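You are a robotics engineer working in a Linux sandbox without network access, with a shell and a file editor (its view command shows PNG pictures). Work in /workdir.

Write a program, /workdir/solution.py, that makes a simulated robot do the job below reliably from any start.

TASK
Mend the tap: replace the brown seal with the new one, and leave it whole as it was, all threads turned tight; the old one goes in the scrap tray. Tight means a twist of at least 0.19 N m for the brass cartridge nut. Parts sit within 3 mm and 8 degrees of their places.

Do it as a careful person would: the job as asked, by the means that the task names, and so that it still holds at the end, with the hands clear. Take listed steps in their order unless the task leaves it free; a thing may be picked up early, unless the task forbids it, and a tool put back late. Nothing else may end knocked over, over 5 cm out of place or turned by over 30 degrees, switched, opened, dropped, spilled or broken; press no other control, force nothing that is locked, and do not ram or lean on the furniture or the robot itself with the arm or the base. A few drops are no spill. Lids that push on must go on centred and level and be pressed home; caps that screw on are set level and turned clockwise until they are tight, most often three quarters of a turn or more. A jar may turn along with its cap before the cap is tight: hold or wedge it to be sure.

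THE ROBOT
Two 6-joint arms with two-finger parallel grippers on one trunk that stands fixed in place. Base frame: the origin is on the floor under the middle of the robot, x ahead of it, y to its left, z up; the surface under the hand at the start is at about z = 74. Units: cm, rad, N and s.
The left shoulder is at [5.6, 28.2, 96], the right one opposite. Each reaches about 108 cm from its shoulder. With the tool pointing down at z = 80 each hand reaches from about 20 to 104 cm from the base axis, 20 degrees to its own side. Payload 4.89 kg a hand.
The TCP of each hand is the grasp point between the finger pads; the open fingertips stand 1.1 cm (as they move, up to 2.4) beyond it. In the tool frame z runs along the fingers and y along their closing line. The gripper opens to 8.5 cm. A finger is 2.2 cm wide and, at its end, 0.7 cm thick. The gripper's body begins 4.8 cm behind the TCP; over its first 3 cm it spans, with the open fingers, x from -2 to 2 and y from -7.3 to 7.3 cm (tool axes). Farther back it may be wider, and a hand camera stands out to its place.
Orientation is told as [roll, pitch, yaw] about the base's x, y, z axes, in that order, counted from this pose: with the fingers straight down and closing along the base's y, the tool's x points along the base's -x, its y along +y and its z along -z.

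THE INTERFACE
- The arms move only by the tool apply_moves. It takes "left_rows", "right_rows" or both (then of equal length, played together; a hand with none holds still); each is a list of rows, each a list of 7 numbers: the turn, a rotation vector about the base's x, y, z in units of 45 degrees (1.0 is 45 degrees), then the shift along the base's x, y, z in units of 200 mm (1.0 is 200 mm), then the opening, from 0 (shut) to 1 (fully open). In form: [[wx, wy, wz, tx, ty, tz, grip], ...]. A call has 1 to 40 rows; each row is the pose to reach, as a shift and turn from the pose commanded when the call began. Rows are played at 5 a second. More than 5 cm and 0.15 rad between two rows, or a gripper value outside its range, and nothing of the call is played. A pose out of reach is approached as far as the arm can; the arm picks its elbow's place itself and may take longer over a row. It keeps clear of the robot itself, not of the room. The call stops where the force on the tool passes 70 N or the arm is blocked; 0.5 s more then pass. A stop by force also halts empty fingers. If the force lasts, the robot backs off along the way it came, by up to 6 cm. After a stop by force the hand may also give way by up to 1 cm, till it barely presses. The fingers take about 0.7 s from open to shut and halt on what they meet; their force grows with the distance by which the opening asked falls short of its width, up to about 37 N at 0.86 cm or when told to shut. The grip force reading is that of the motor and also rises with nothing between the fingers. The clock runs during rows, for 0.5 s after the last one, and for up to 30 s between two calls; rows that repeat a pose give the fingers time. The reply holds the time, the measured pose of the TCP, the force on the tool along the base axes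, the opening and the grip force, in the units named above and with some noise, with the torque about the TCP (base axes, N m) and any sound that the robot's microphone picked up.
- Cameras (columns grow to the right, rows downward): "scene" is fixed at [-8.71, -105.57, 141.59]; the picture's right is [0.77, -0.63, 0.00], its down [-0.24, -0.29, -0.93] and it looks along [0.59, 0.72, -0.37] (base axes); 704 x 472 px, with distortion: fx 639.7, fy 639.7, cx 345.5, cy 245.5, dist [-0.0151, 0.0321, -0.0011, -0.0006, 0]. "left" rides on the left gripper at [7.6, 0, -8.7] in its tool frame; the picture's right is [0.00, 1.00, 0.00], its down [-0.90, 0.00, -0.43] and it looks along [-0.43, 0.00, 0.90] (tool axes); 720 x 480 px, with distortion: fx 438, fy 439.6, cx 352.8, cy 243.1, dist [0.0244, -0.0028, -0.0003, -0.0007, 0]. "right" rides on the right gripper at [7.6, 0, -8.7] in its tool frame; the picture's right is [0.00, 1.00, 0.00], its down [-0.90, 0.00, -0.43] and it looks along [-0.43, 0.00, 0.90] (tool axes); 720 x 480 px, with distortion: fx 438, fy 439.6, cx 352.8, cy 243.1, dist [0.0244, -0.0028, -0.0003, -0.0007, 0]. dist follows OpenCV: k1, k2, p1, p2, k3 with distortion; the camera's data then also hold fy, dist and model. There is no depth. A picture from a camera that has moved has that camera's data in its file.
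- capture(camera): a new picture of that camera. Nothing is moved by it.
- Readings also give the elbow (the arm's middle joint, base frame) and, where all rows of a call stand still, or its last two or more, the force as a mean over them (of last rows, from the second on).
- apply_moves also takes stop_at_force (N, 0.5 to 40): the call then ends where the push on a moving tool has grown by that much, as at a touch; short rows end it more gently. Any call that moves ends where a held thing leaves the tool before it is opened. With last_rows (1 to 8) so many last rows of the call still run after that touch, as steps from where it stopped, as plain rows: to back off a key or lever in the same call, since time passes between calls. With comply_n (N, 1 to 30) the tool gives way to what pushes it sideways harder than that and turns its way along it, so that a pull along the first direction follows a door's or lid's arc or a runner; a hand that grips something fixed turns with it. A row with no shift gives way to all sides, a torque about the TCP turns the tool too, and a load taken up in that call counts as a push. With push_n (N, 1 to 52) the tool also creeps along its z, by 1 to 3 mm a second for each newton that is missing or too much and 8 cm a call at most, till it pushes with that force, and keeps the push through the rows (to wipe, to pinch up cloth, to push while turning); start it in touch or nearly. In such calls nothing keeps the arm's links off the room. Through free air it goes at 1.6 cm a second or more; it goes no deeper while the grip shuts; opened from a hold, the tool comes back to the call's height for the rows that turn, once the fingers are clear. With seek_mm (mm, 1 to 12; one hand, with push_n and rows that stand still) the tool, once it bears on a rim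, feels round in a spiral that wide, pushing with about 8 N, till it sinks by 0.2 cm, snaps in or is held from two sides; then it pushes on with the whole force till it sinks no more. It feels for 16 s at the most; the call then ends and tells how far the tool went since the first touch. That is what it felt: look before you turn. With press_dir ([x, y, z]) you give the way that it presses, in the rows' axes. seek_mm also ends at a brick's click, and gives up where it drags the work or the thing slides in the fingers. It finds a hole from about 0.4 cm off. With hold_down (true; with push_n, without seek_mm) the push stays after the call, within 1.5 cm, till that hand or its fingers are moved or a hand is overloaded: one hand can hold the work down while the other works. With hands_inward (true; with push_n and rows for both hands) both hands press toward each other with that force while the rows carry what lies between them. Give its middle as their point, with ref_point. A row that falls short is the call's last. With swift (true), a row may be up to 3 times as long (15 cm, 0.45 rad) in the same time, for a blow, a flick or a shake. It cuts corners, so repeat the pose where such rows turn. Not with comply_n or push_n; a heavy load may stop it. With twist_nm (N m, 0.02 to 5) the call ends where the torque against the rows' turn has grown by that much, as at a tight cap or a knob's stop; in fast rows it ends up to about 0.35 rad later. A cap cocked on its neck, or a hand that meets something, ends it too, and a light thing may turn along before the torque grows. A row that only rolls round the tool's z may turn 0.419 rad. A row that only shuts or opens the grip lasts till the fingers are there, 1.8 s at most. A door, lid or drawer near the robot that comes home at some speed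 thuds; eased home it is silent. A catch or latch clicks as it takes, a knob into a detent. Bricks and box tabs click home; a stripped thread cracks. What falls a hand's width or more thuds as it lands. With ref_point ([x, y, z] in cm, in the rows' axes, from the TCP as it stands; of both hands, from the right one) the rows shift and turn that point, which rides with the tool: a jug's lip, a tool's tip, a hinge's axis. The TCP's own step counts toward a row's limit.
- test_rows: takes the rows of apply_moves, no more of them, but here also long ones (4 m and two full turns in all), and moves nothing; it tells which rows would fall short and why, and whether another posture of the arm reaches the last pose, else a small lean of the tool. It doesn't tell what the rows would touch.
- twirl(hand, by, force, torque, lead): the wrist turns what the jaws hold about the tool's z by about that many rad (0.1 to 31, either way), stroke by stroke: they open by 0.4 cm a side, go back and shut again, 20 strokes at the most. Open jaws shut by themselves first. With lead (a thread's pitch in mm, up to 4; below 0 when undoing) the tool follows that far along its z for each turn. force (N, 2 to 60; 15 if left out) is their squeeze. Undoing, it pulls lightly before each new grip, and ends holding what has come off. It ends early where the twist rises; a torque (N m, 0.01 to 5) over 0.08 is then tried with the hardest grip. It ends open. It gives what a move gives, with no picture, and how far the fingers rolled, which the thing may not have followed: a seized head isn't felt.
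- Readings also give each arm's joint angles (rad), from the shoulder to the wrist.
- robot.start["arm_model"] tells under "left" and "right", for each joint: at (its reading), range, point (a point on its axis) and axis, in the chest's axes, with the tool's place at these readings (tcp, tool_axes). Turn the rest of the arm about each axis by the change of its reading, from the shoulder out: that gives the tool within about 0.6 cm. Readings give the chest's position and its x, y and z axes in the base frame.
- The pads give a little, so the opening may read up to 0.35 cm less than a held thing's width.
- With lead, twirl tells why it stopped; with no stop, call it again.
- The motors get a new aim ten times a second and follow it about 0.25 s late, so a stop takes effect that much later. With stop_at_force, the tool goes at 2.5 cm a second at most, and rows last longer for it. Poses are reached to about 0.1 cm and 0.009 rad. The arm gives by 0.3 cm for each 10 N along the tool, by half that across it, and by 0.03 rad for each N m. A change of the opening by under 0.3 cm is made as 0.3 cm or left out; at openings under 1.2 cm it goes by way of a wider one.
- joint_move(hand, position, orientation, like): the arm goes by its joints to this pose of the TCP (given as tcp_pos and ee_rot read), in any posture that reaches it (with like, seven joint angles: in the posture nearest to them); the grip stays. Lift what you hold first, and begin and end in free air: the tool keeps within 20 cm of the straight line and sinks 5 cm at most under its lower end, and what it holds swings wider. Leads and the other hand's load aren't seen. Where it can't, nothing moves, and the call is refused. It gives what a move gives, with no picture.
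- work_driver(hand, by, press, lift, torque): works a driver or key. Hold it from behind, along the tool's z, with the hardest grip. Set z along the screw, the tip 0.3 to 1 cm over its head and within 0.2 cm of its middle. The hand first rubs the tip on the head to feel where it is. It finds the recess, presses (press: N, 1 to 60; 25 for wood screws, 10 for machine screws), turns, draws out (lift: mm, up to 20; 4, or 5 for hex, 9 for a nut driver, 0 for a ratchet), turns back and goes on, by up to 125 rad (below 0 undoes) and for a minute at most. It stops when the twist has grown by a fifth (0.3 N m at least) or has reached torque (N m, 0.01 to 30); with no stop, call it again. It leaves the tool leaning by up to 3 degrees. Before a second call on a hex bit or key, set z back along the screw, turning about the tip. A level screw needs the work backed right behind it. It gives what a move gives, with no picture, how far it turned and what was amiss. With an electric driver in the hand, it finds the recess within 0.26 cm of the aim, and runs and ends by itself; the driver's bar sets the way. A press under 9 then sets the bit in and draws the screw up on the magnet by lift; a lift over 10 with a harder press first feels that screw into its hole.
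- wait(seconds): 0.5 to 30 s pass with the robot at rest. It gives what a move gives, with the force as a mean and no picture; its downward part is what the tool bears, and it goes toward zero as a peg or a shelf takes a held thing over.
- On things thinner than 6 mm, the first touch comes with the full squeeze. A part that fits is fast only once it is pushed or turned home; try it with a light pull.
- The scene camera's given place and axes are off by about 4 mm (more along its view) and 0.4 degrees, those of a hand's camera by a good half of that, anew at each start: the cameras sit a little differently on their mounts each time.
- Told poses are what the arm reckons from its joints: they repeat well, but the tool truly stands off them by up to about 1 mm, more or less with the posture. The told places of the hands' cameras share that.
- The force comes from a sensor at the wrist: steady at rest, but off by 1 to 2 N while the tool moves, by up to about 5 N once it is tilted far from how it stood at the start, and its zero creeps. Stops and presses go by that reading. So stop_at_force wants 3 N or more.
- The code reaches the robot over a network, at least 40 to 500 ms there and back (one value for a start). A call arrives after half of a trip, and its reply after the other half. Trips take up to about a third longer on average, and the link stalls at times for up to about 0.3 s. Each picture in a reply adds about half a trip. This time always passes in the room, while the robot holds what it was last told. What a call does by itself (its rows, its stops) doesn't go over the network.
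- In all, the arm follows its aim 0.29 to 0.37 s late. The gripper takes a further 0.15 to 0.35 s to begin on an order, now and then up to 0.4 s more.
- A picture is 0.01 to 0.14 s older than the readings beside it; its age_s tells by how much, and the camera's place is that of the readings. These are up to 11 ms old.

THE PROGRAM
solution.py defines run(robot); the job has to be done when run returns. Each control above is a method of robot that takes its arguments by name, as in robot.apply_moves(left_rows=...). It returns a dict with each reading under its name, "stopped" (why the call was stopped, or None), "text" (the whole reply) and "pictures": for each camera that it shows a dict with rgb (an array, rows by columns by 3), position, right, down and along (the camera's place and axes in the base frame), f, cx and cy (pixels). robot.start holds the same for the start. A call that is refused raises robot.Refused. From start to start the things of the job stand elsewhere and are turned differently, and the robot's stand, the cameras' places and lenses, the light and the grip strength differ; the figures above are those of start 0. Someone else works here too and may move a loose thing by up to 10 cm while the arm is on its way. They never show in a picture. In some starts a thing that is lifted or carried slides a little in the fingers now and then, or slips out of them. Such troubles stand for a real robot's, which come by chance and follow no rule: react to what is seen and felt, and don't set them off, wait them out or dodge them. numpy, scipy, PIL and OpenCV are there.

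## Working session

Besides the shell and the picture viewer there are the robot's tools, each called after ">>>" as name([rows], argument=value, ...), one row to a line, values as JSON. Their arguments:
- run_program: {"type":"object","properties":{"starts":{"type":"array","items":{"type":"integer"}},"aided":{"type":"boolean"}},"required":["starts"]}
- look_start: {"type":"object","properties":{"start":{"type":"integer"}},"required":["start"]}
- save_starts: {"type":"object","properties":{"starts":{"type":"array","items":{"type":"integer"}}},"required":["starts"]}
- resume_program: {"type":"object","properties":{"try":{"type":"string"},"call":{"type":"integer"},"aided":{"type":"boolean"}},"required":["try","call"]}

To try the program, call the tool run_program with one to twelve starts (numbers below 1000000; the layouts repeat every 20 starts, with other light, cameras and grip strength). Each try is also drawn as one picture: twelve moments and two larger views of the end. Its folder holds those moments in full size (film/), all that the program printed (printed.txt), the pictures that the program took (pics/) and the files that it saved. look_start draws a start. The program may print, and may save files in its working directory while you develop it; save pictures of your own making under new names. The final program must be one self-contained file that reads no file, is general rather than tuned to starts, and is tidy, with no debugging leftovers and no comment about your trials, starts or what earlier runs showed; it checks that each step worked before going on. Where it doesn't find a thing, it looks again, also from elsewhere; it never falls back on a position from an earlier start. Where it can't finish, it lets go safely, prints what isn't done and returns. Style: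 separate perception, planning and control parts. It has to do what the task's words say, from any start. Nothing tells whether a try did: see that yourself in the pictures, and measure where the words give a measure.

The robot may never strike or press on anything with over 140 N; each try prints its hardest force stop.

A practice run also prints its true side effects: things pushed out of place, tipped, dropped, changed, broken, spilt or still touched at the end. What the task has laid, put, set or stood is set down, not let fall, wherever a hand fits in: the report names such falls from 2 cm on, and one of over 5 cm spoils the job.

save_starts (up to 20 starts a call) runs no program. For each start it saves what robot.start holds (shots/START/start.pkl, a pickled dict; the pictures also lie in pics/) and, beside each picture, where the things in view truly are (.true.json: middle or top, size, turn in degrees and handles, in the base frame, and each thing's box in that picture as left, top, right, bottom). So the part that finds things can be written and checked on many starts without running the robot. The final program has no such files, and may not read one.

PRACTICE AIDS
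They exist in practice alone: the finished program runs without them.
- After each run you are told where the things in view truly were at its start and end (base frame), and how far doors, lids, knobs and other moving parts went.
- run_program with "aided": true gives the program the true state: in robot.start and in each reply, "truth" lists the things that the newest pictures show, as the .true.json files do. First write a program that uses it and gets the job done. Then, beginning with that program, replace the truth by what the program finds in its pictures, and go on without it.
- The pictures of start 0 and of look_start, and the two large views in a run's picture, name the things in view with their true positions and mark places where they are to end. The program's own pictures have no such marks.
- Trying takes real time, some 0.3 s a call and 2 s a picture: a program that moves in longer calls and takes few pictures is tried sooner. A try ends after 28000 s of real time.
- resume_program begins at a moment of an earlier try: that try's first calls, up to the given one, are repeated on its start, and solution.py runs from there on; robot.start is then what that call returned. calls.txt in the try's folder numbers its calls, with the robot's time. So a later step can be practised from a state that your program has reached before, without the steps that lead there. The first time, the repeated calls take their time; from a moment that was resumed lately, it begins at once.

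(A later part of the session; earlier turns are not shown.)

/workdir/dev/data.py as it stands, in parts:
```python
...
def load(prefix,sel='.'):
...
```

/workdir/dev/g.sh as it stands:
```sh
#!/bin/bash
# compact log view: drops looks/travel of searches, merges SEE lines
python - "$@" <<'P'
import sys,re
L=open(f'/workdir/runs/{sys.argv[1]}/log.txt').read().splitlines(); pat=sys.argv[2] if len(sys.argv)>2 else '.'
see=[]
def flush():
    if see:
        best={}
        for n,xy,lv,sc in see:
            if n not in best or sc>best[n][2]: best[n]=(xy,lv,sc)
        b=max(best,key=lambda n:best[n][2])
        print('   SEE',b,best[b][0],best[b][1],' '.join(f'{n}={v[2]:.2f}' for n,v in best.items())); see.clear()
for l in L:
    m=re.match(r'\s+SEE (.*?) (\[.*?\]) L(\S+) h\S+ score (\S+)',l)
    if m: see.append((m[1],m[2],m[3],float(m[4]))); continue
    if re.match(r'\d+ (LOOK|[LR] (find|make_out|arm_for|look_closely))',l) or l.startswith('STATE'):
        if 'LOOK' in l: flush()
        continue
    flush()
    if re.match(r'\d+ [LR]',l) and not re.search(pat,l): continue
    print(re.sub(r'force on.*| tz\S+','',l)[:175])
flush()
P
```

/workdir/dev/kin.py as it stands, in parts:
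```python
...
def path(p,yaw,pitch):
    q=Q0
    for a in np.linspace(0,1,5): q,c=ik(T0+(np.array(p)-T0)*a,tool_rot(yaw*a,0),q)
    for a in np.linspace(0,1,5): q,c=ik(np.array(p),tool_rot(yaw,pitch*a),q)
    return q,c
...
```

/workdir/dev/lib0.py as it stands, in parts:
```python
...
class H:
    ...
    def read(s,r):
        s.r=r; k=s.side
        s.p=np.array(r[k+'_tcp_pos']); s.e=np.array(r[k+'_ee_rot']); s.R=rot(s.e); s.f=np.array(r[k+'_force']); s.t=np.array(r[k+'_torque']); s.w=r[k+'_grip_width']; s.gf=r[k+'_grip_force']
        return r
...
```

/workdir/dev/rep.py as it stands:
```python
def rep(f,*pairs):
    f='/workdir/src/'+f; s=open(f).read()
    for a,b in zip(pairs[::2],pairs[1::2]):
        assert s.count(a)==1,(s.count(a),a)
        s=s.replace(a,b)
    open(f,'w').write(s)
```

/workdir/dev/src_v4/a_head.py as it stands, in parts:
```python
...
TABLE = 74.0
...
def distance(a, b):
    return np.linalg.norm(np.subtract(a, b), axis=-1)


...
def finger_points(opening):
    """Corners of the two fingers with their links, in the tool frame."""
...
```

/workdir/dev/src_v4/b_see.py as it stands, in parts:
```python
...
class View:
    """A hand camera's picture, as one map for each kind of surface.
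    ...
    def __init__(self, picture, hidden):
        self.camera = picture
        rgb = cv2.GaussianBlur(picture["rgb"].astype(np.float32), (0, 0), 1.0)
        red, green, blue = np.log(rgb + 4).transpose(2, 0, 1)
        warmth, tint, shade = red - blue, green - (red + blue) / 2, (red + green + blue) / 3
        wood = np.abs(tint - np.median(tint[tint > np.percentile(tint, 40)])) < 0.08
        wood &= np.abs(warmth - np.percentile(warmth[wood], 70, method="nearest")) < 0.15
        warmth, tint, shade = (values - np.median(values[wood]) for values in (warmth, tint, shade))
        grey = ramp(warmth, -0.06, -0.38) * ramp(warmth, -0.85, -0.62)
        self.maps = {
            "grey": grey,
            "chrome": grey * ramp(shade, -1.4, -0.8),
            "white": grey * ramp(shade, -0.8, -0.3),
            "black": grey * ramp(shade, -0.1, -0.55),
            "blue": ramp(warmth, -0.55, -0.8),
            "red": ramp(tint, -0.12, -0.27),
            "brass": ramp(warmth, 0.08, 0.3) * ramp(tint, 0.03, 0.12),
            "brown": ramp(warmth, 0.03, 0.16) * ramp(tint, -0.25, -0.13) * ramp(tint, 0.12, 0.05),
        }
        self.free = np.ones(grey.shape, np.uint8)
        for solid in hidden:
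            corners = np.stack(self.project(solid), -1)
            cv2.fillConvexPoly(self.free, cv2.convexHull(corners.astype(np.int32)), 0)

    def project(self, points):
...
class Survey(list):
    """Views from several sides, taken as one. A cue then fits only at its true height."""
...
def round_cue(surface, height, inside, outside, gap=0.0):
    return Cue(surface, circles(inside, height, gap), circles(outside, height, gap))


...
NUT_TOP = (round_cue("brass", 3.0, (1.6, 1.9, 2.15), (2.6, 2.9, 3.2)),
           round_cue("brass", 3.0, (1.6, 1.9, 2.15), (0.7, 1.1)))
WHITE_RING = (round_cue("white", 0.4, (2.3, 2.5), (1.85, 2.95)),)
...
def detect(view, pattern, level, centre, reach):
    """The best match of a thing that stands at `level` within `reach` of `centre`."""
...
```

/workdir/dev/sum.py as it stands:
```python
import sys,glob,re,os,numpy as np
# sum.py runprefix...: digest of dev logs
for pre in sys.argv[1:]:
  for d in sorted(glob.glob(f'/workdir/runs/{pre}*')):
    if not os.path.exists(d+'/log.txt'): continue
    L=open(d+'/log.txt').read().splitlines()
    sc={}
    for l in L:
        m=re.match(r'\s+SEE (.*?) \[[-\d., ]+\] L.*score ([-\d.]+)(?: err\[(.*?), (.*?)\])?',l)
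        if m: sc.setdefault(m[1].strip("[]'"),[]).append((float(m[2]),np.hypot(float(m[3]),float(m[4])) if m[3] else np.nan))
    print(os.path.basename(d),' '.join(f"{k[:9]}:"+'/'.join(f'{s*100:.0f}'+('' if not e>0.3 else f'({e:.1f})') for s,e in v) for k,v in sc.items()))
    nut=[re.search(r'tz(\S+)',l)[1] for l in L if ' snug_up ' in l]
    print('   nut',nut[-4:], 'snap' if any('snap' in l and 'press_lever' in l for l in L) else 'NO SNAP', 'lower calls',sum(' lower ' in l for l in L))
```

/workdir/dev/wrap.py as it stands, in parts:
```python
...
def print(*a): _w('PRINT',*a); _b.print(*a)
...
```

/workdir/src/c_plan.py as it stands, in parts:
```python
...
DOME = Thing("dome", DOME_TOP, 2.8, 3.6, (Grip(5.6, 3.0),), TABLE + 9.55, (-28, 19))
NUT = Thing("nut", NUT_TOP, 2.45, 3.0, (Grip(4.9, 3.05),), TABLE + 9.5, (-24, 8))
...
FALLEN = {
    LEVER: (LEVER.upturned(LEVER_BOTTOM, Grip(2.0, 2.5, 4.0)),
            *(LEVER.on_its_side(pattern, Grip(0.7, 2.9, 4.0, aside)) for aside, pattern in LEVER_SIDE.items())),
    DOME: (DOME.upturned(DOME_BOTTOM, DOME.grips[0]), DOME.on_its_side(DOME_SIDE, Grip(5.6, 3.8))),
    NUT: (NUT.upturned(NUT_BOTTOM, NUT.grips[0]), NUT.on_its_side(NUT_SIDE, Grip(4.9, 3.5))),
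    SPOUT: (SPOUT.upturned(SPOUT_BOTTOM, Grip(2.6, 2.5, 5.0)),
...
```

>>> run_program(starts=[13,14,15,16,17,18,19], aided=true)

```text
start 13: the program ran to its end; ended at 832 s after 366 calls; force stops 0; side effects: none; picture: runs/058_start13/film.png
truly, at the start (base frame, cm): new seal middle [59.0, -16.0, 75.7], turned -74.0 degrees; chrome spout middle [65.0, 2.6, 81.0], turned -140.0 degrees; white bearing ring middle [68.0, -1.0, 83.2], turned -90.0 degrees; chrome dome middle [68.0, -1.0, 85.4], turned -90.0 degrees; tap lever middle [64.7, -1.0, 88.7], turned -90.0 degrees; brown seal middle [68.0, -1.0, 79.0], turned -90.0 degrees; scrap tray top [71.0, 29.0, 74.4], turned -90.0 degrees; scrap tray middle [71.0, 29.0, 75.2], turned -90.0 degrees; seal rest middle [59.0, -16.0, 74.7], turned -74.0 degrees
truly, at the end (base frame, cm): brown seal middle [71.1, 27.6, 74.7], turned -90.0 degrees; scrap tray top [71.0, 29.0, 74.4], turned -90.0 degrees; flow meter middle [61.2, 55.9, 79.3], turned -90.0 degrees; flow meter middle [61.2, 62.5, 79.3], turned -90.0 degrees; flow meter middle [61.2, 69.1, 79.3], turned -90.0 degrees
Trying again to put back the nut: the fingers did not find it.
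The tap is mended and the old seal lies in the scrap tray.

start 14: the program ran to its end; ended at 855 s after 371 calls; force stops 0; side effects: none; picture: runs/058_start14/film.png
truly, at the start (base frame, cm): new seal middle [55.7, -25.5, 75.7], turned -76.0 degrees; chrome spout middle [65.0, -2.4, 81.0], turned -140.0 degrees; white bearing ring middle [68.0, -6.0, 83.2], turned -90.0 degrees; chrome dome middle [68.0, -6.0, 85.4], turned -90.0 degrees; tap lever middle [64.7, -6.0, 88.7], turned -90.0 degrees; brown seal middle [68.0, -6.0, 79.0], turned -90.0 degrees; scrap tray top [71.0, 24.0, 74.4], turned -90.0 degrees; scrap tray middle [71.0, 24.0, 75.2], turned -90.0 degrees; seal rest middle [55.7, -25.5, 74.7], turned -76.0 degrees
truly, at the end (base frame, cm): new seal middle [68.1, -6.0, 79.0], turned -89.0 degrees; chrome spout middle [65.1, -2.4, 81.0], turned -141.0 degrees; white bearing ring middle [68.0, -6.0, 83.2], turned -90.0 degrees; chrome dome middle [39.0, 13.5, 75.8], turned -85.0 degrees; blue cartridge middle [68.0, -6.0, 86.0], turned -90.0 degrees; brass cartridge nut middle [44.0, 2.0, 75.5], turned -103.0 degrees; tap lever middle [40.7, -9.0, 75.3], turned -90.0 degrees; brown seal middle [70.9, 23.3, 74.7], turned -88.0 degrees; scrap tray top [71.0, 24.0, 74.4], turned -90.0 degrees; flow meter middle [61.2, 57.5, 79.3], turned -90.0 degrees; flow meter middle [61.2, 50.9, 79.3], turned -90.0 degrees; flow meter middle [61.2, 64.1, 79.3], turned -90.0 degrees; brass air vent middle [67.6, 57.5, 79.1], turned -90.0 degrees; brass air vent middle [67.6, 50.9, 79.1], turned -90.0 degrees; flow meter middle [67.6, 64.1, 79.3], turned -90.0 degrees
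Trying again to put back the nut: the fingers did not find it.
Trying again to put back the nut: it slipped out of the fingers.
Trying again to put back the nut: it slipped out of the fingers.
Trying again to put back the nut: it still lies the wrong way up.
Trying again to put back the nut: it slipped out of the fingers.
Trying again to put back the nut: it still lies the wrong way up.
Stopped: too many setbacks. Not done: put back the nut; put back the dome; put back the lever.

start 15: the program ran to its end; ended at 815 s after 341 calls; force stops 0; side effects: none; picture: runs/058_start15/film.png
truly, at the start (base frame, cm): new seal middle [60.5, -25.1, 75.7], turned -90.0 degrees; chrome spout middle [70.0, -2.4, 81.0], turned -140.0 degrees; white bearing ring middle [73.0, -5.9, 83.2], turned -90.0 degrees; chrome dome middle [73.0, -6.0, 85.4], turned -90.0 degrees; tap lever middle [69.7, -6.0, 88.7], turned -90.0 degrees; brown seal middle [73.0, -6.0, 79.0], turned -90.0 degrees; scrap tray top [76.0, 24.0, 74.4], turned -90.0 degrees; seal rest middle [60.5, -25.1, 74.7], turned -90.0 degrees
truly, at the end (base frame, cm): new seal middle [73.0, -6.0, 79.0], turned -91.0 degrees; chrome spout middle [70.1, -2.4, 81.0], turned -142.0 degrees; chrome dome middle [73.0, -5.9, 85.3], turned -89.0 degrees; tap lever middle [69.7, -5.9, 88.7], turned -90.0 degrees; brown seal middle [75.8, 23.3, 74.7], turned -90.0 degrees; scrap tray top [76.0, 24.0, 74.4], turned -90.0 degrees; flow meter middle [66.2, 57.5, 79.3], turned -90.0 degrees; flow meter middle [66.2, 50.9, 79.3], turned -90.0 degrees; flow meter middle [66.2, 64.1, 79.3], turned -90.0 degrees
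Trying again to put back the spout: it slipped out of the fingers.
The tap is mended and the old seal lies in the scrap tray.

start 16: the program ran to its end; ended at 758 s after 359 calls; force stops 0; side effects: none; picture: runs/058_start16/film.png
truly, at the start (base frame, cm): new seal middle [64.3, -33.6, 75.7], turned -113.0 degrees; chrome spout middle [60.0, -2.4, 81.0], turned -140.0 degrees; white bearing ring middle [63.0, -6.0, 83.2], turned -90.0 degrees; chrome dome middle [63.0, -6.0, 85.4], turned -90.0 degrees; tap lever middle [59.7, -6.0, 88.7], turned -90.0 degrees; brown seal middle [63.0, -6.0, 79.0], turned -90.0 degrees; scrap tray top [66.0, 24.0, 74.4], turned -90.0 degrees; seal rest middle [64.3, -33.6, 74.7], turned -113.0 degrees
truly, at the end (base frame, cm): new seal middle [63.0, -6.1, 79.0], turned -91.0 degrees; chrome spout middle [60.2, -2.3, 81.0], turned -142.0 degrees; chrome dome middle [63.0, -6.0, 85.4], turned -90.0 degrees; tap lever middle [59.7, -5.9, 88.7], turned -91.0 degrees; brown seal middle [66.0, 22.8, 74.7], turned -89.0 degrees; scrap tray top [66.0, 24.0, 74.4], turned -90.0 degrees; flow meter middle [56.2, 57.5, 79.3], turned -90.0 degrees; flow meter middle [56.2, 50.9, 79.3], turned -90.0 degrees; flow meter middle [56.2, 64.1, 79.3], turned -90.0 degrees; brass air vent middle [62.6, 57.5, 79.1], turned -90.0 degrees; brass air vent middle [62.6, 50.9, 79.1], turned -90.0 degrees; flow meter middle [62.6, 64.1, 79.3], turned -90.0 degrees; parts block middle [62.5, 57.5, 75.3], turned -90.0 degrees; dial thermometer middle [69.2, 53.5, 77.8], turned -90.0 degrees; dial thermometer middle [69.2, 61.5, 77.8], turned -90.0 degrees
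The tap is mended and the old seal lies in the scrap tray.

start 17: the program ran to its end; ended at 787 s after 341 calls; force stops 0; side effects: none; picture: runs/058_start17/film.png
truly, at the start (base frame, cm): new seal middle [64.9, -31.3, 75.7], turned -122.0 degrees; chrome spout middle [65.0, 2.6, 81.0], turned -140.0 degrees; white bearing ring middle [68.0, -1.0, 83.2], turned -90.0 degrees; chrome dome middle [68.0, -1.0, 85.4], turned -90.0 degrees; tap lever middle [64.7, -1.0, 88.7], turned -90.0 degrees; brown seal middle [68.0, -1.0, 79.0], turned -90.0 degrees; scrap tray top [71.0, 29.0, 74.4], turned -90.0 degrees; seal rest middle [64.9, -31.3, 74.7], turned -122.0 degrees
truly, at the end (base frame, cm): brown seal middle [71.3, 28.1, 74.7], turned -90.0 degrees; scrap tray top [71.0, 29.0, 74.4], turned -90.0 degrees
Trying again to put back the spout: the fingers did not find it.
The tap is mended and the old seal lies in the scrap tray.

start 18: the program ran to its end; ended at 715 s after 335 calls; force stops 0; side effects: none; picture: runs/058_start18/film.png
truly, at the start (base frame, cm): new seal middle [71.6, -27.5, 75.7], turned -101.0 degrees; chrome spout middle [70.0, 2.6, 81.0], turned -140.0 degrees; white bearing ring middle [73.0, -1.0, 83.2], turned -90.0 degrees; chrome dome middle [73.0, -1.0, 85.4], turned -90.0 degrees; tap lever middle [69.7, -1.0, 88.7], turned -90.0 degrees; brown seal middle [73.0, -1.0, 79.0], turned -90.0 degrees; scrap tray top [76.0, 29.0, 74.4], turned -90.0 degrees; scrap tray middle [76.0, 29.0, 75.2], turned -90.0 degrees; seal rest middle [71.6, -27.5, 74.7], turned -101.0 degrees; flow meter middle [66.2, 55.9, 79.3], turned -90.0 degrees; brass air vent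 middle [72.6, 55.9, 79.1], turned -90.0 degrees; tap leaflet middle [89.8, -21.8, 87.3], turned -93.0 degrees
truly, at the end (base frame, cm): chrome spout middle [70.1, 2.6, 81.0], turned -142.0 degrees; chrome dome middle [73.0, -1.0, 85.3], turned -90.0 degrees; tap lever middle [69.7, -1.0, 88.7], turned -90.0 degrees; brown seal middle [76.1, 27.9, 74.7], turned -90.0 degrees; scrap tray top [76.0, 29.0, 74.4], turned -90.0 degrees; flow meter middle [66.2, 55.9, 79.3], turned -90.0 degrees; flow meter middle [66.2, 62.5, 79.3], turned -90.0 degrees
Trying again to put back the spout: the fingers did not find it.
The tap is mended and the old seal lies in the scrap tray.

start 19: the program ran to its end; ended at 706 s after 329 calls; force stops 0; side effects: none; picture: runs/058_start19/film.png
truly, at the start (base frame, cm): new seal middle [65.6, -11.7, 75.7], turned -129.0 degrees; chrome spout middle [70.0, 7.6, 81.0], turned -140.0 degrees; white bearing ring middle [73.0, 4.0, 83.2], turned -90.0 degrees; chrome dome middle [73.0, 4.0, 85.4], turned -90.0 degrees; tap lever middle [69.7, 4.0, 88.7], turned -90.0 degrees; brown seal middle [73.0, 4.0, 79.0], turned -90.0 degrees; scrap tray top [76.0, 34.0, 74.4], turned -90.0 degrees; seal rest middle [65.6, -11.7, 74.7], turned -129.0 degrees; scrap tray middle [76.0, 34.0, 75.2], turned -90.0 degrees
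truly, at the end (base frame, cm): chrome spout middle [70.1, 7.5, 81.0], turned -141.0 degrees; chrome dome middle [73.0, 4.0, 85.4], turned -90.0 degrees; tap lever middle [69.7, 4.1, 88.7], turned -92.0 degrees; brown seal middle [76.1, 32.7, 74.7], turned -90.0 degrees; scrap tray top [76.0, 34.0, 74.4], turned -90.0 degrees; flow meter middle [66.2, 60.9, 79.3], turned -90.0 degrees; flow meter middle [66.2, 67.5, 79.3], turned -90.0 degrees
The tap is mended and the old seal lies in the scrap tray.
```

```bash
cd /workdir; python dev/sum.py 058 | cut -c1-420; dev/g.sh 058_start14 '.' | sed -n '/STEP put back the nut/,$p' | grep -vE "reach_for|make_out" | cut -c1-165 | head -70
```

```text
058_start13 PLATE:73 lever:69/80/59(0.3)/82/96/84 scrap tra:45(1.3)/63(0.3)/67(0.4)/73(0.6) seal rest:71(0.6)/73 old seal:84(0.4) new seal:100 spout:84 bearing r:99 nut:71/29(1.1)/44/72/54 nut@180:17 nut@90:68 J-nut:67/51/22 J-nut@180:41/36/24 J-nut@90:47/46/39 dome:98
   nut ['-0.02', '0.07', '0.68', '0.61'] snap lower calls 18
058_start14 PLATE:68 lever:72(0.4)/79(0.3)/71/86 scrap tra:73(0.7)/99/99/99 seal rest:80(0.3)/77 old seal:86 new seal:100 spout:92 bearing r:99 nut:35/50/64(0.6)/54(0.5)/64/64(0.8)/17(3.8)/13(5.2) nut@180:29/18/29/82/16/21 nut@90:64/53/73/78/58/71 J-nut:35/25/6(3.3)/33/21/7(3.1)/48/36/9/22/5(3.5)/4(3.4)/35/24/6(3.2)/38/24/6(3.3)/21/5(3.3)/2(3.4)/35/25/5(3.2) J-nut@180:19/5/4/18/4/2/36/19/20/76/50/24/19/6/2/18/5/4/77/
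   nut [] NO SNAP lower calls 5
058_start15 PLATE:70 lever:67(0.4)/75/74/83/98/85 scrap tra:78(1.0)/99(0.3)/99(0.4)/99(0.3) seal rest:77/74 old seal:80(0.3) new seal:100 spout:96/82/93 spout@180:65 spout@90:17/29 J-spout:66/49/26(0.7) J-spout@1:54/49/26 J-spout@9:19/13/27/15/16/32 bearing r:99 nut:54 dome:100
   nut ['0.02', '0.02', '0.54', '0.42'] snap lower calls 12
058_start16 PLATE:53 lever:81(0.5)/83/68(0.6)/88/88/88 scrap tra:89(0.7)/99/99 seal rest:67/78 old seal:76(0.3) new seal:100 spout:81 bearing r:93 nut:38/62(0.3)/49/13(3.4)/52/65 nut@180:25/14 nut@90:61/61 J-nut:44/24/7(2.8)/47/26/8(3.4) J-nut@180:16/9/6/14/8/4 J-nut@90:62/51/43/60/51/43 dome:98
   nut ['0.33', '0.34', '0.52', '0.46'] snap lower calls 19
058_start17 PLATE:71 lever:83(0.3)/81(0.4)/82(0.3)/89/93/93 scrap tra:41(1.8)/63(0.4)/67(0.3)/64(0.4) seal rest:54(0.4)/68 old seal:92(0.5) new seal:100 spout:87/92/87 bearing r:100 nut:79 dome:100
   nut ['0.05', '0.29', '0.49', '0.69'] snap lower calls 15
058_start18 PLATE:77 lever:66/81/64/61/97/62 scrap tra:37(2.5)/99/99/99 seal rest:57/68 old seal:80(0.3) new seal:100 spout:92/88/87 bearing r:100 nut:81 dome:99
   nut ['0.04', '0.04', '0.57', '0.53'] snap lower calls 9
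058_start19 PLATE:78 lever:80/87/69/93/88/94 scrap tra:33(6.9)/39/99/99(0.3)/99(0.3) seal rest:60/69 old seal:96(0.4) new seal:100 spout:87 bearing r:100 nut:67 dome:96
   nut ['0.33', '0.34', '0.41', '0.52'] snap lower calls 14
STEP put back the nut
   SEE nut [44.05, 1.95] 74.0 nut=0.35
   SEE nut@90 [41.65, 1.99] 74.5 nut=0.50 nut@180=0.29 nut@90=0.64
   SEE J-nut@90 [44.22, 2.0] 74.0 J-nut=0.35 J-nut@180=0.19 J-nut@90=0.60
226 R pick_anyhow 481.8 p[44.22, 2.05, 77.53] e[0.0, 0.0, 0.79] f[-0.4, 0.6, 0.1] a0.0 w4.93 g35.7 [44.1, 1.9, 75.5] T0 Y169 in[0.19, -0.02, 2.03]  
227 R hand_over 483.9 p[44.22, 2.02, 94.97] e[0.0, 0.0, 0.79] f[-0.6, 0.4, -1.3] a0.0 w4.93 g35.6 [44.1, 1.9, 92.9] T0 Y169 in[0.17, 0.0, 2.07]  
228 R hand_over 486.2 p[49.52, -0.53, 112.75] e[0.0, 0.0, 0.78] f[-0.7, 0.2, -1.1] a0.0 w4.93 g35.7 [49.4, -0.6, 110.7] T0 Y168 in[0.13, 0.04, 2.05]  
229 R hand_over 488.4 p[49.44, -0.54, 112.74] e[0.0, -0.79, 0.78] f[-0.7, 1.5, 0.7] a0.0 w4.93 g35.4 [50.4, 0.4, 111.2] T45 Y178 in[0.14, -0.02, 2.04]  
230 L hand_over 492.9 p[56.69, 6.76, 121.55] e[-0.78, 0.0, -0.78] f[1.2, 1.8, -1.4] a6.9 w6.91 g0.0 [50.4, 0.4, 111.2] T45 Y178 in[-0.02, 0.95, 13.65]  
231 L hand_over 495.4 p[50.75, 0.75, 113.11] e[-0.78, -0.0, -0.78] f[1.6, 1.6, -1.0] a6.9 w6.91 g0.0 [50.3, 0.4, 111.2] T45 Y178 in[0.08, 0.95, 1.75]  
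232 L hand_over 497.5 p[50.94, 0.98, 113.0] e[-0.78, 0.0, -0.78] f[7.0, 6.7, -1.4] a0.0 w2.95 g35.3 [50.2, 0.3, 111.5] T55 Y-176 in[0.04, 0.35, 1.77]  
233 L hand_over 499.4 p[50.79, 0.79, 113.06] e[-0.78, -0.0, -0.78] f[1.6, 1.5, -1.7] a6.9 w6.91 g0.0 [50.4, 0.4, 111.3] T55 Y-176 in[0.01, 0.85, 1.64]  
234 L hand_over 501.5 p[54.8, 4.78, 118.72] e[-0.78, 0.0, -0.78] f[1.3, 1.0, -1.3] a6.9 w6.91 g0.1 [50.4, 0.4, 111.3] T55 Y-176 in[0.06, 0.84, 9.64]  
235 L hand_over 505.0 p[58.77, 8.78, 124.37] e[0.0, -0.0, 0.0] f[-0.1, 0.3, -0.3] a6.9 w6.91 g0.1 [50.4, 0.4, 111.3] T55 Y-176 in[8.43, -8.4, 13.02]  
236 L hand_over 506.0 p[58.78, 8.77, 124.36] e[0.0, -0.0, 0.0] f[0.0, 0.1, 0.1] a6.9 w6.91 g0.1 [50.4, 0.4, 111.3] T55 Y-176 in[8.44, -8.38, 13.02]  
237 L hand_over 510.5 p[40.0, 55.0, 111.97] e[0.0, -0.0, 0.0] f[0.2, 0.1, 0.2] a8.5 w8.53 g0.1 [50.4, 0.4, 111.3] T55 Y-176 in[-10.29, -54.62, 0.59]  
238 R lay_down 514.2 p[43.97, 1.92, 95.04] e[0.0, -0.0, -0.0] f[-0.3, 0.1, -0.6] a0.0 w4.93 g35.4 [43.9, 2.0, 93.1] T10 Y124 in[0.07, 0.07, 1.94]  
239 R lay_down 516.4 p[44.0, 1.95, 82.48] e[0.0, -0.0, -0.0] f[-0.3, 0.4, -0.6] a0.0 w4.93 g35.6 [43.9, 2.0, 80.5] T10 Y124 in[0.1, 0.04, 1.98]  
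240 R lay_down 520.6 p[44.08, 2.02, 77.81] e[0.0, -0.0, -0.0] f[-0.3, 0.2, -0.7] a0.0 w4.93 g35.2 [44.0, 2.0, 75.9] T9 Y124 in[0.08, -0.02, 1.91] SR 18  
241 R lay_down 522.5 p[44.08, 2.02, 77.82] e[0.0, -0.0, -0.0] f[-0.4, 0.4, 0.1] a6.9 w6.91 g0.1 [44.0, 2.0, 75.5] T0 Y124 in[0.08, -0.03, 2.32]  
242 R lay_down 523.8 p[44.01, 1.95, 83.86] e[0.0, -0.0, -0.0] f[-0.3, 0.6, -0.6] a6.9 w6.91 g0.2 [44.0, 2.0, 75.5] T0 Y124 in[0.03, 0.02, 8.36]  
PRINT Trying again to put back the nut: the fingers did not find it.
   SEE nut [44.49, 1.69] 74.5 nut=0.64 nut@180=0.18 nut@90=0.53
   SEE J-nut@90 [44.28, 1.94] 74.0 J-nut=0.33 J-nut@180=0.18 J-nut@90=0.60
255 R pick_anyhow 552.8 p[44.25, 1.96, 77.53] e[-0.0, 0.0, 0.76] f[-0.2, 0.2, 0.5] a0.0 w4.93 g35.3 [44.1, 1.9, 75.5] T0 Y124 in[0.15, 0.07, 2.03]  
256 R hand_over 554.9 p[44.29, 1.93, 94.98] e[0.0, 0.0, 0.76] f[-0.4, 0.3, -1.1] a0.0 w4.93 g35.2 [44.1, 1.8, 93.0] T0 Y124 in[0.22, 0.04, 1.98]  
257 R hand_over 557.2 p[49.46, -0.55, 112.69] e[0.0, 0.0, 0.78] f[-0.3, 0.3, -1.3] a0.0 w4.93 g35.4 [49.4, -0.6, 110.7] T0 Y125 in[0.08, 0.01, 1.99]  
258 R hand_over 559.4 p[49.39, -0.55, 112.78] e[-0.0, -0.78, 0.78] f[-0.4, 2.0, 0.9] a0.0 w4.93 g35.6 [50.3, 0.4, 111.2] T45 Y121 in[0.18, 0.03, 2.05]  
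259 L hand_over 563.9 p[56.77, 6.69, 121.49] e[-0.78, 0.0, -0.78] f[1.6, 1.5, -1.6] a6.9 w6.91 g0.0 [50.4, 0.4, 111.2] T45 Y121 in[0.1, 0.87, 13.61]  
260 L hand_over 566.4 p[50.8, 0.72, 113.07] e[-0.78, -0.0, -0.78] f[1.6, 1.6, -1.0] a6.9 w6.91 g0.0 [50.3, 0.4, 111.2] T45 Y121 in[0.13, 0.91, 1.73]  
261 L hand_over 568.3 p[50.94, 0.93, 113.01] e[-0.78, 0.0, -0.78] f[6.7, 6.2, -1.2] a0.0 w2.95 g35.5 [50.2, 0.3, 111.5] T55 Y120 in[0.08, 0.37, 1.76]  
262 L hand_over 570.2 p[50.8, 0.72, 113.1] e[-0.78, 0.0, -0.78] f[1.4, 1.4, -1.7] a6.9 w6.88 g0.1 [50.3, 0.4, 111.3] T55 Y120 in[0.13, 0.86, 1.69]  
263 L hand_over 572.3 p[54.74, 4.76, 118.66] e[-0.78, 0.0, -0.78] f[1.3, 1.3, -1.3] a6.9 w6.91 g0.0 [50.3, 0.4, 111.3] T55 Y120 in[0.09, 0.77, 9.61]  
264 L hand_over 575.8 p[58.78, 8.76, 124.41] e[-0.0, -0.0, 0.0] f[-0.1, 0.2, -0.2] a6.9 w6.91 g0.1 [50.3, 0.4, 111.3] T55 Y120 in[8.56, -8.32, 13.08]  
265 L hand_over 576.8 p[58.78, 8.76, 124.41] e[-0.0, -0.0, 0.0] f[-0.3, 0.4, 0.0] a6.9 w6.91 g0.0 [50.3, 0.4, 111.3] T55 Y120 in[8.55, -8.33, 13.08]  
266 L hand_over 581.3 p[39.94, 54.99, 111.97] e[0.0, -0.0, 0.0] f[0.3, 0.0, 0.0] a8.5 w8.53 g0.0 [50.3, 0.4, 111.3] T55 Y120 in[-10.36, -54.59, 0.58]  
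267 R lay_down 584.7 p[44.07, 1.9, 95.34] e[0.0, -0.01, 0.01] f[-0.6, 0.6, 0.3] a0.0 w1.76 g2.2 [54.2, 7.9, 75.5] T0 Y75 in[-10.03, 5.86, 19.93] SR 13  held thing le
PRINT Trying again to put back the nut: it slipped out of the fingers.
   SEE nut@90 [54.34, 7.69] 74.5 nut=0.54 nut@180=0.29 nut@90=0.73
   SEE J-nut@90 [54.41, 7.85] 74.0 J-nut=0.48 J-nut@180=0.36 J-nut@90=0.55
   SEE nut [54.27, 7.84] 74.0 nut=0.64
281 R pick_anyhow 615.0 p[54.26, 7.86, 77.06] e[0.0, 0.0, 0.05] f[-0.3, 0.3, 0.0] a0.0 w4.9 g35.2 [54.2, 7.9, 75.5] T0 Y75 in[0.06, 0.04, 1.56]  
282 R lay_down 617.2 p[54.29, 7.83, 94.98] e[0.01, -0.0, 0.05] f[-0.3, 0.4, -0.4] a0.0 w3.85 g0.2 [53.6, 6.9, 75.6] T179 Y103 in[0.77, -1.01, 19.37] SR 7  held thing
PRINT Trying again to put back the nut: it slipped out of the fingers.
   SEE nut@180 [53.76, 6.62] 74.5 nut=0.64 nut@180=0.82 nut@90=0.78
   SEE J-nut@180 [53.84, 6.79] 74.0 J-nut=0.22 J-nut@180=0.76 J-nut@90=0.59
294 R pick_anyhow 645.9 p[53.85, 6.81, 77.07] e[-0.0, 0.0, -0.07] f[-0.1, 0.2, 0.6] a0.0 w4.9 g35.5 [53.6, 6.8, 75.5] T180 Y103 in[0.25, -0.03, 1.57]  
295 R hand_over 648.0 p[53.85, 6.83, 95.03] e[-0.0, 0.0, -0.07] f[0.0, 0.6, -1.2] a0.0 w4.9 g35.2 [53.6, 6.8, 93.5] T180 Y103 in[0.24, -0.05, 1.53]  
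296 R hand_over 650.3 p[48.87, -1.14, 112.07] e[0.0, 0.0, 0.78] f[-0.1, 0.4, -1.2] a0.0 w4.9 g35.4 [48.7, -1.2, 110.5] T180 Y152 in[0.16, 0.07, 1.57]  
297 R hand_over 653.8 p[48.86, -1.1, 111.99] e[1.79, -1.57, -1.0] f[-1.0, 3.0, 2.5] a0.0 w4.9 g35.8 [50.0, 0.0, 111.8] T90 Y-135 in[0.19, -0.03, 1.58]  
298 L hand_over 658.4 p[59.5, 9.49, 111.96] e[-1.57, -0.0, -0.79] f[1.9, 2.6, -2.0] a6.9 w6.88 g0.0 [50.0, 0.0, 111.8] T90 Y-135 in[-0.01, 0.16, 13.43]  
299 L hand_over 660.9 p[51.04, 1.02, 112.06] e[-1.57, -0.0, -0.78] f[1.9, 2.6, -2.6] a6.9 w6.88 g0.1 [50.0, 0.0, 111.7] T90 Y-135 in[0.02, 0.36, 1.46]  
300 L hand_over 663.0 p[51.06, 1.06, 111.94] e[-1.57, -0.0, -0.78] f[4.2, 3.9, -2.2] a0.0 w4.9 g35.6 [49.9, 0.0, 111.9] T90 Y-134 in[0.07, 0.03, 1.57]  
301 R hand_over 665.5 p[48.78, -1.15, 112.19] e[2.62, -1.57, -1.84] f[-0.7, 3.3, 2.9] a6.9 w6.91 g0.1 [49.9, 0.0, 112.0] T90 Y-134 in[0.2, 0.03, 1.6]  
302 R hand_over 667.5 p[43.26, -6.72, 111.97] e[2.62, -1.57, -1.84] f[-0.5, 3.6, 2.8] a6.9 w6.91 g0.0 [49.9, 0.0, 112.0] T90 Y-134 in[0.01, 0.09, 9.45]  
303 R hand_over 672.2 p[37.61, -12.43, 111.96] e[-0.0, 0.0, -0.0] f[0.0, 0.6, -0.1] a6.9 w6.91 g0.1 [49.9, 0.0, 112.0] T90 Y-134 in[-12.24, 12.48, -0.06]  
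304 R hand_over 673.3 p[37.61, -12.44, 111.97] e[-0.0, 0.0, -0.0] f[0.1, 0.8, -0.2] a6.9 w6.91 g0.0 [49.9, 0.0, 112.0] T90 Y-134 in[-12.27, 12.46, -0.05]  
305 R hand_over 677.2 p[39.97, -55.02, 112.0] e[-0.0, 0.0, -0.0] f[-0.3, 0.9, -0.4] a8.5 w8.53 g0.1 [49.9, 0.0, 112.0] T90 Y-134 in[-9.82, 55.04, -0.13]  
306 L lay_down 682.0 p[43.98, 1.98, 94.96] e[0.0, -0.0, -0.0] f[0.3, 0.3, 0.1] a0.0 w4.9 g35.3 [43.9, 2.0, 93.4] T0 Y-17 in[0.08, 0.02, 1.56]  
307 L lay_down 684.3 p[44.0, 1.94, 82.0] e[0.0, -0.0, -0.0] f[0.1, 0.2, 0.4] a0.0 w4.9 g34.8 [44.0, 2.0, 80.4] T0 Y-17 in[0.0, 0.06, 1.6]  
308 L lay_down 688.8 p[44.05, 1.95, 77.04] e[0.0, -0.0, -0.0] f[0.3, 0.3, 0.1] a0.0 w4.9 g35.3 [44.0, 2.0, 75.5] T0 Y-17 in[0.05, 0.05, 1.54] SR 19  
309 L lay_down 690.5 p[44.04, 1.95, 77.04] e[0.0, -0.0, -0.0] f[0.1, 0.2, 0.1] a6.9 w6.91 g0.0 [44.0, 2.0, 75.5] T0 Y-17 in[0.04, 0.05, 1.54]  
310 L lay_down 691.8 p[44.0, 1.96, 83.06] e[0.0, -0.0, -0.0] f[-0.1, 0.0, 0.2] a6.9 w6.91 g0.1 [44.0, 2.0, 75.5] T0 Y-17 in[0.02, 0.04, 7.56]  
   SEE J-nut@90 [44.19, 1.92] 74.0 J-nut=0.35 J-nut@180=0.19 J-nut@90=0.60
PRINT Trying again to put back the nut: it still lies the wrong way up.
   SEE nut@90 [45.59, 0.82] 74.5 nut=0.17 nut@180=0.16 nut@90=0.58
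   SEE J-nut@90 [44.34, 1.78] 74.0 J-nut=0.38 J-nut@180=0.18 J-nut@90=0.60
330 R pick_anyhow 745.4 p[44.35, 1.77, 77.56] e[-0.0, 0.0, 0.8] f[-0.5, -0.3, 3.2] a0.0 w4.9 g35.6 [44.3, 1.7, 75.5] T0 Y-17 in[0.09, -0.0, 2.06]  
331 R hand_over 747.5 p[44.3, 1.75, 94.99] e[-0.0, 0.0, 0.8] f[-0.1, 0.5, -1.2] a0.0 w4.9 g35.3 [44.2, 1.7, 92.9] T0 Y-17 in[0.1, 0.04, 2.09]  
332 R hand_over 749.8 p[49.46, -0.47, 112.83] e[0.0, 0.0, 0.78] f[0.0, 0.7, 0.1] a0.0 w3.85 g0.9 [44.3, 19.9, 75.8] T174 Y-78 in[-10.77, 18.01, 37.04] SR 8  held thi
```

```bash
cd /workdir; cat dev/data.py; cat dev/fd.py; cat > dev/nd.py <<'P'
# dataset of views in which the nut (or another part) lies on the table, with truth
import glob,pickle,os,numpy as np
from PIL import Image
def items(name,runs):
    for d in runs:
        if not os.path.exists(d+'/log.pkl'): continue
        L=pickle.load(open(d+'/log.pkl','rb'))
        fs=[f for f in sorted(glob.glob(d+'/pics/*.png'),key=lambda f:int(os.path.basename(f).split('_')[0])) if not os.path.basename(f).startswith('000')][-len(L):]
        for i,(f,l) in enumerate(zip(fs,L)):
            T=[t for t in l['truth'] if name in t['name'] and 'centre' in t]
            if T and T[0]['centre'][2]<78: yield d,i,f,l,T[0]
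P
python - <<'P'
import sys,glob; sys.path.insert(0,'/workdir/dev')
from nd import *
exec(open('/workdir/src/a_head.py').read()); exec(open('/workdir/src/b_see.py').read())
from PIL import ImageDraw
runs=sorted(glob.glob('/workdir/runs/058*'))+['/workdir/runs/055_start221','/workdir/runs/054_start625']
tiles=[]
for d in runs:
    seen=set()
    for _,i,f,l,t in items('cartridge nut',[d]):
        if not l['tag'].startswith('nut'): continue
        key=(l['tag'],round(t['tilt']/90))
        n=sum(k[:2]==key for k in seen)
        if n>=(2 if 'make_out' in l['tag'] else 1) or 'find' in l['tag']: continue
        seen.add((*key,n))
        rgb=np.array(Image.open(f).convert('RGB')); v=View({**l['pic'],'rgb':rgb},[])
        c,r=[int(a[0]) for a in v.project(np.array([t['centre']]))]
        s=int(3.8*438/np.linalg.norm(np.array(t['centre'])-l['pic']['position']))
        box=(c-s,r-s,c+s,r+s)
        a=Image.fromarray(rgb).crop(box).resize((130,130),Image.LANCZOS).rotate(180); b=Image.fromarray((v.maps['brass']*255).astype('uint8')).crop(box).resize((130,130)).rotate(180)
        T=Image.new('RGB',(130,260)); T.paste(a,(0,0)); T.paste(b,(0,130)); ImageDraw.Draw(T).text((2,2),d[-8:]+f" {l['tag'][4:9]} {t['tilt']}",fill=(255,255,0)); tiles.append(T)
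W=Image.new('RGB',(130*11,260*((len(tiles)+10)//11)))
for k,T in enumerate(tiles): W.paste(T,(k%11*130,k//11*260))
W.save('/workdir/pics/b.png'); print(len(tiles))
P
```

```text
import glob,os,pickle,re,numpy as np
from PIL import Image
def load(prefix,sel='.'):
    for d in sorted(d for d in glob.glob("/workdir/runs/*") if re.match(prefix,os.path.basename(d))):
        if not os.path.exists(d+'/log.pkl'): continue
        fs=[f for f in sorted(glob.glob(d+'/pics/*.png'),key=lambda f:int(os.path.basename(f).split('_')[0])) if not os.path.basename(f).startswith('000')]
        L=pickle.load(open(d+'/log.pkl','rb')); fs=fs[-len(L):]
        for f,l in zip(fs,L):
            l['name']=os.path.basename(d)+' '+os.path.basename(f)[:-4]+' '+l['tag']
            if re.search(sel,l['name']):
                l['pic']['rgb']=np.array(Image.open(f).convert('RGB')); yield l
def true(l,name):
    T=[t for t in l['truth'] if name in t['name'] and 'centre' in t]
    return T[0] if T else None
def sheet(tiles,cols,out='/workdir/pics/a.png',labels=None):
    import cv2
    h=max(t.shape[0] for t in tiles); w=max(t.shape[1] for t in tiles)
    W=np.zeros((h*((len(tiles)+cols-1)//cols),w*cols,3),np.uint8)
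    for i,t in enumerate(tiles):
        if t.ndim==2: t=np.dstack([t]*3)
        t=np.ascontiguousarray(np.clip(t,0,255).astype(np.uint8))
        if labels: cv2.putText(t,labels[i],(3,t.shape[0]-5),0,0.38,(255,255,0),1)
        W[(i//cols)*h:(i//cols)*h+t.shape[0],(i%cols)*w:(i%cols)*w+t.shape[1]]=t
    Image.fromarray(W).save(out); print(W.shape)
# labelled sets of fallen forms
import re,glob,os,sys,numpy as np,pickle
sys.path.insert(0,'/workdir/dev')
from data import load,true,sheet
NM={'lever':'tap lever','dome':'chrome dome','nut':'cartridge nut','spout':'spout'}
def sets():
    out=[]
    for d in sorted(glob.glob('/workdir/runs/049*')+glob.glob('/workdir/runs/050*')+glob.glob('/workdir/runs/051*')):
        L=list(load(os.path.basename(d)+'$')); i=0
        for l in open(d+'/log.txt'):
            if re.match(r'\d+ LOOK',l): i+=1
            m=re.match(r'PRINT (upright|upturned|side) (\w+) ',l)
            if m and len(L)>=i+3:
                t=true(L[i],NM[m[2]]) or true(L[i+1],NM[m[2]])
                form=m[1] if not t else 'upright' if t['tilt']<20 else 'upturned' if t['tilt']>160 else 'side'
                out.append(dict(run=os.path.basename(d)[4:],part=m[2],form=form,views=L[i:i+3],far=L[i-1],t=t,xy=np.array(L[i]['pos'][:2])))
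    L=list(load('048'))
    for k,p in enumerate(('lever','nut','spout','dome')):
        out.append(dict(run='start12',part=p,form='upturned' if p=='dome' else 'side',views=L[4*k:4*k+3],far=L[16],t=true(L[4*k],NM[p]),xy=np.array(L[4*k]['pos'][:2])))
    return out
if __name__=='__main__':
    S=sets(); pickle.dump(S,open('/tmp/fd.pkl','wb'))
    from collections import Counter
    print(Counter((s['part'],s['form']) for s in S))
26
```

View /workdir/pics/b.png

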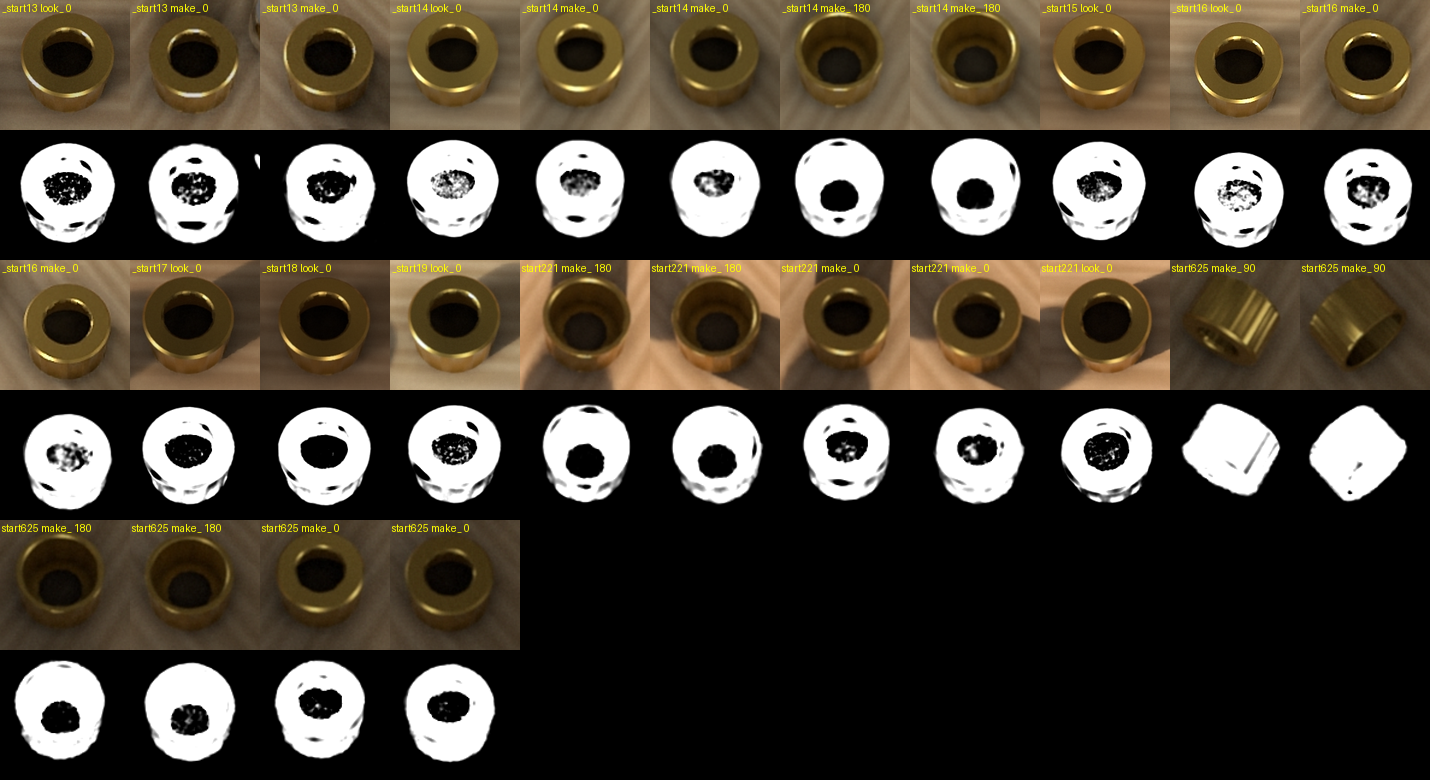

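```bash
cd /workdir; cat > /tmp/e.py <<'P'
import sys; sys.path.insert(0,'dev')
from rep import rep
rep('b_see.py','''            "grey": grey,
''','''            "light": 0.8 * shade,
            "grey": grey,
''','''           round_cue("brass", 3.0, (1.6, 1.9, 2.15), (0.7, 1.1)))''','''           round_cue("light", 2.9, (1.6, 1.9, 2.15), (0.3, 0.7)))''')
P
python /tmp/e.py; cat > dev/ne.py <<'P'
# offline scores of one part's forms: close looks and surveys
import sys,glob,re; sys.path.insert(0,'/workdir/dev')
from nd import *
for f in 'a_head','b_see','c_plan': exec(open(f'/workdir/src/{f}.py').read())
part={'nut':NUT,'dome':DOME}[sys.argv[1]]; name={'nut':'cartridge nut','dome':'chrome dome'}[sys.argv[1]]
runs=[d for d in sorted(glob.glob('/workdir/runs/*')) if re.match(sys.argv[2],os.path.basename(d))]
def view(f,l):
    fingers=[l['pos']+p@l['rot'].T for p in finger_points(l['width'])]
    return View({**l['pic'],'rgb':np.array(Image.open(f).convert('RGB'))},fingers)
close={};surv={};far={}
for d in runs:
    I=[x for x in items(name,[d]) if x[3]['tag'].startswith(sys.argv[1])]; k=0; cnt={}
    while k<len(I):
        _,i,f,l,t=I[k]; c=np.array(t['centre'][:2]); form=int(round(t['tilt']/90))*90; kind=l['tag'].split()[-1]
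        n=3 if kind=='make_out' else 1; k+=n
        cnt[kind,form]=cnt.get((kind,form),0)+1
        if cnt[kind,form]>2: continue
        if kind=='look_closely' and distance(c,l['pos'][:2])<9:
            s=detect(view(f,l),part.pattern,TABLE,c,4); close.setdefault(form,[]).append(f'{s.score*100:.0f}'+(f'({distance(s.xy,c):.1f})' if distance(s.xy,c)>0.3 else ''))
        if kind=='make_out' and distance(c,l['pos'][:2])<9 and k<=len(I):
            S=Survey(view(x[2],x[3]) for x in I[k-3:k])
            surv.setdefault(form,[]).append('/'.join(f"{detect(S,p.pattern,TABLE,c,3).score*100:.0f}" for p in (part,*FALLEN[part])))
        if kind=='find':
            v=view(f,l); cr=v.project(np.array([t['centre']]))
            if 40<cr[0]<680 and 40<cr[1]<440: far.setdefault(form,[]).append('/'.join(f"{detect(v,p.pattern,TABLE+.5,c,3).score*100:.0f}" for p in (part,*FALLEN[part])))
for n,D in (('close',close),('survey',surv),('far',far)):
    for k,v in D.items(): print(n,k,' '.join(v))
P
time python dev/ne.py nut '0(3[5-9]|4[01]|5[2-8])'
```

```text
close 0 88(0.4) 88 84 87(0.5) 82 84(0.3) 87(0.7) 86 89(0.6) 85(0.3) 83(0.4) 87 88 95(0.3) 89(0.4) 84 56 88 87 85(0.3) 86(0.6) 88(0.7) 87(0.4) 86(0.3) 85
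survey 90 15/3/94 15/5/84
survey 0 75/34/45 68/21/44 76/20/51 76/18/49 72/35/43 75/38/44 74/37/45 77/12/61 78/12/62 61/6/42 62/6/45
survey 180 41/60/50 42/61/53 40/63/57 49/59/54 35/64/50 38/74/56 44/72/60
far 0 77/18/78 87/29/66 86/25/52
far 180 37/82/78
real	0m21.332s
user	0m21.187s
sys	0m0.242s
```

```bash
cd /workdir; sed -i 's/"light": 0.8 \* shade/"light": 0.6 * shade/' src/b_see.py; python dev/ne.py nut '0(3[5-9]|4[01]|5[2-8])'; python dev/ne.py dome '0(3[5-9]|4[01]|5[2-8])'
```

```text
close 0 89(0.4) 88 84 87(0.6) 82 85(0.3) 88(0.6) 88 89(0.6) 86(0.3) 83(0.4) 87 88 93(0.3) 89(0.4) 84 56 88 88 86(0.3) 87(0.6) 88(0.7) 88(0.4) 87 87
survey 90 15/3/94 15/5/84
survey 0 75/34/45 68/21/44 76/20/51 76/18/49 72/35/43 75/38/44 74/37/45 77/12/61 78/12/62 61/6/42 62/6/45
survey 180 31/60/50 31/61/53 30/63/57 31/59/54 26/64/50 29/74/56 33/72/60
far 0 78/18/78 87/29/66 86/25/52
far 180 27/82/78
close 0 100(0.4) 100(0.4) 100 100 99 99(0.6) 99 97 99(0.6) 98 100(0.5) 100(0.4) 99(0.4) 98 96 98 100 98(0.6) 100(0.3) 99 96
survey 90 16/-1/80 16/2/77 18/8/72
survey 180 29/69/49 29/71/40 36/60/42 31/74/44 27/80/54
survey 0 91/7/39 84/5/41 86/3/44 91/3/44 88/4/43
far 90 26/12/85 27/12/85 32/9/86
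far 180 52/82/60 54/83/61 58/86/63 51/84/62 59/88/65
```

```bash
cd /workdir; ls -ld --time-style=full-iso runs/05[2-8]*/solution.py runs/05[3-7]*/log.txt | awk '{print $7,$9}' | cut -c1-8,19- | sort | head -30
```

```text
17:57:55 runs/052_start13/solution.py
18:18:12 runs/053_start13/solution.py
18:28:16 runs/053_start13/log.txt
18:31:11 runs/054_start625/solution.py
19:03:35 runs/054_start625/log.txt
19:06:43 runs/055_start221/solution.py
19:31:42 runs/055_start221/log.txt
19:37:11 runs/056_start1029/solution.py
19:58:16 runs/056_start1029/log.txt
19:59:33 runs/057_start1635/solution.py
20:19:34 runs/057_start1635/log.txt
20:22:26 runs/058_start17/solution.py
20:22:26 runs/058_start19/solution.py
20:22:27 runs/058_start13/solution.py
20:22:27 runs/058_start14/solution.py
20:23:07 runs/058_start18/solution.py
20:23:08 runs/058_start16/solution.py
20:23:13 runs/058_start15/solution.py
```

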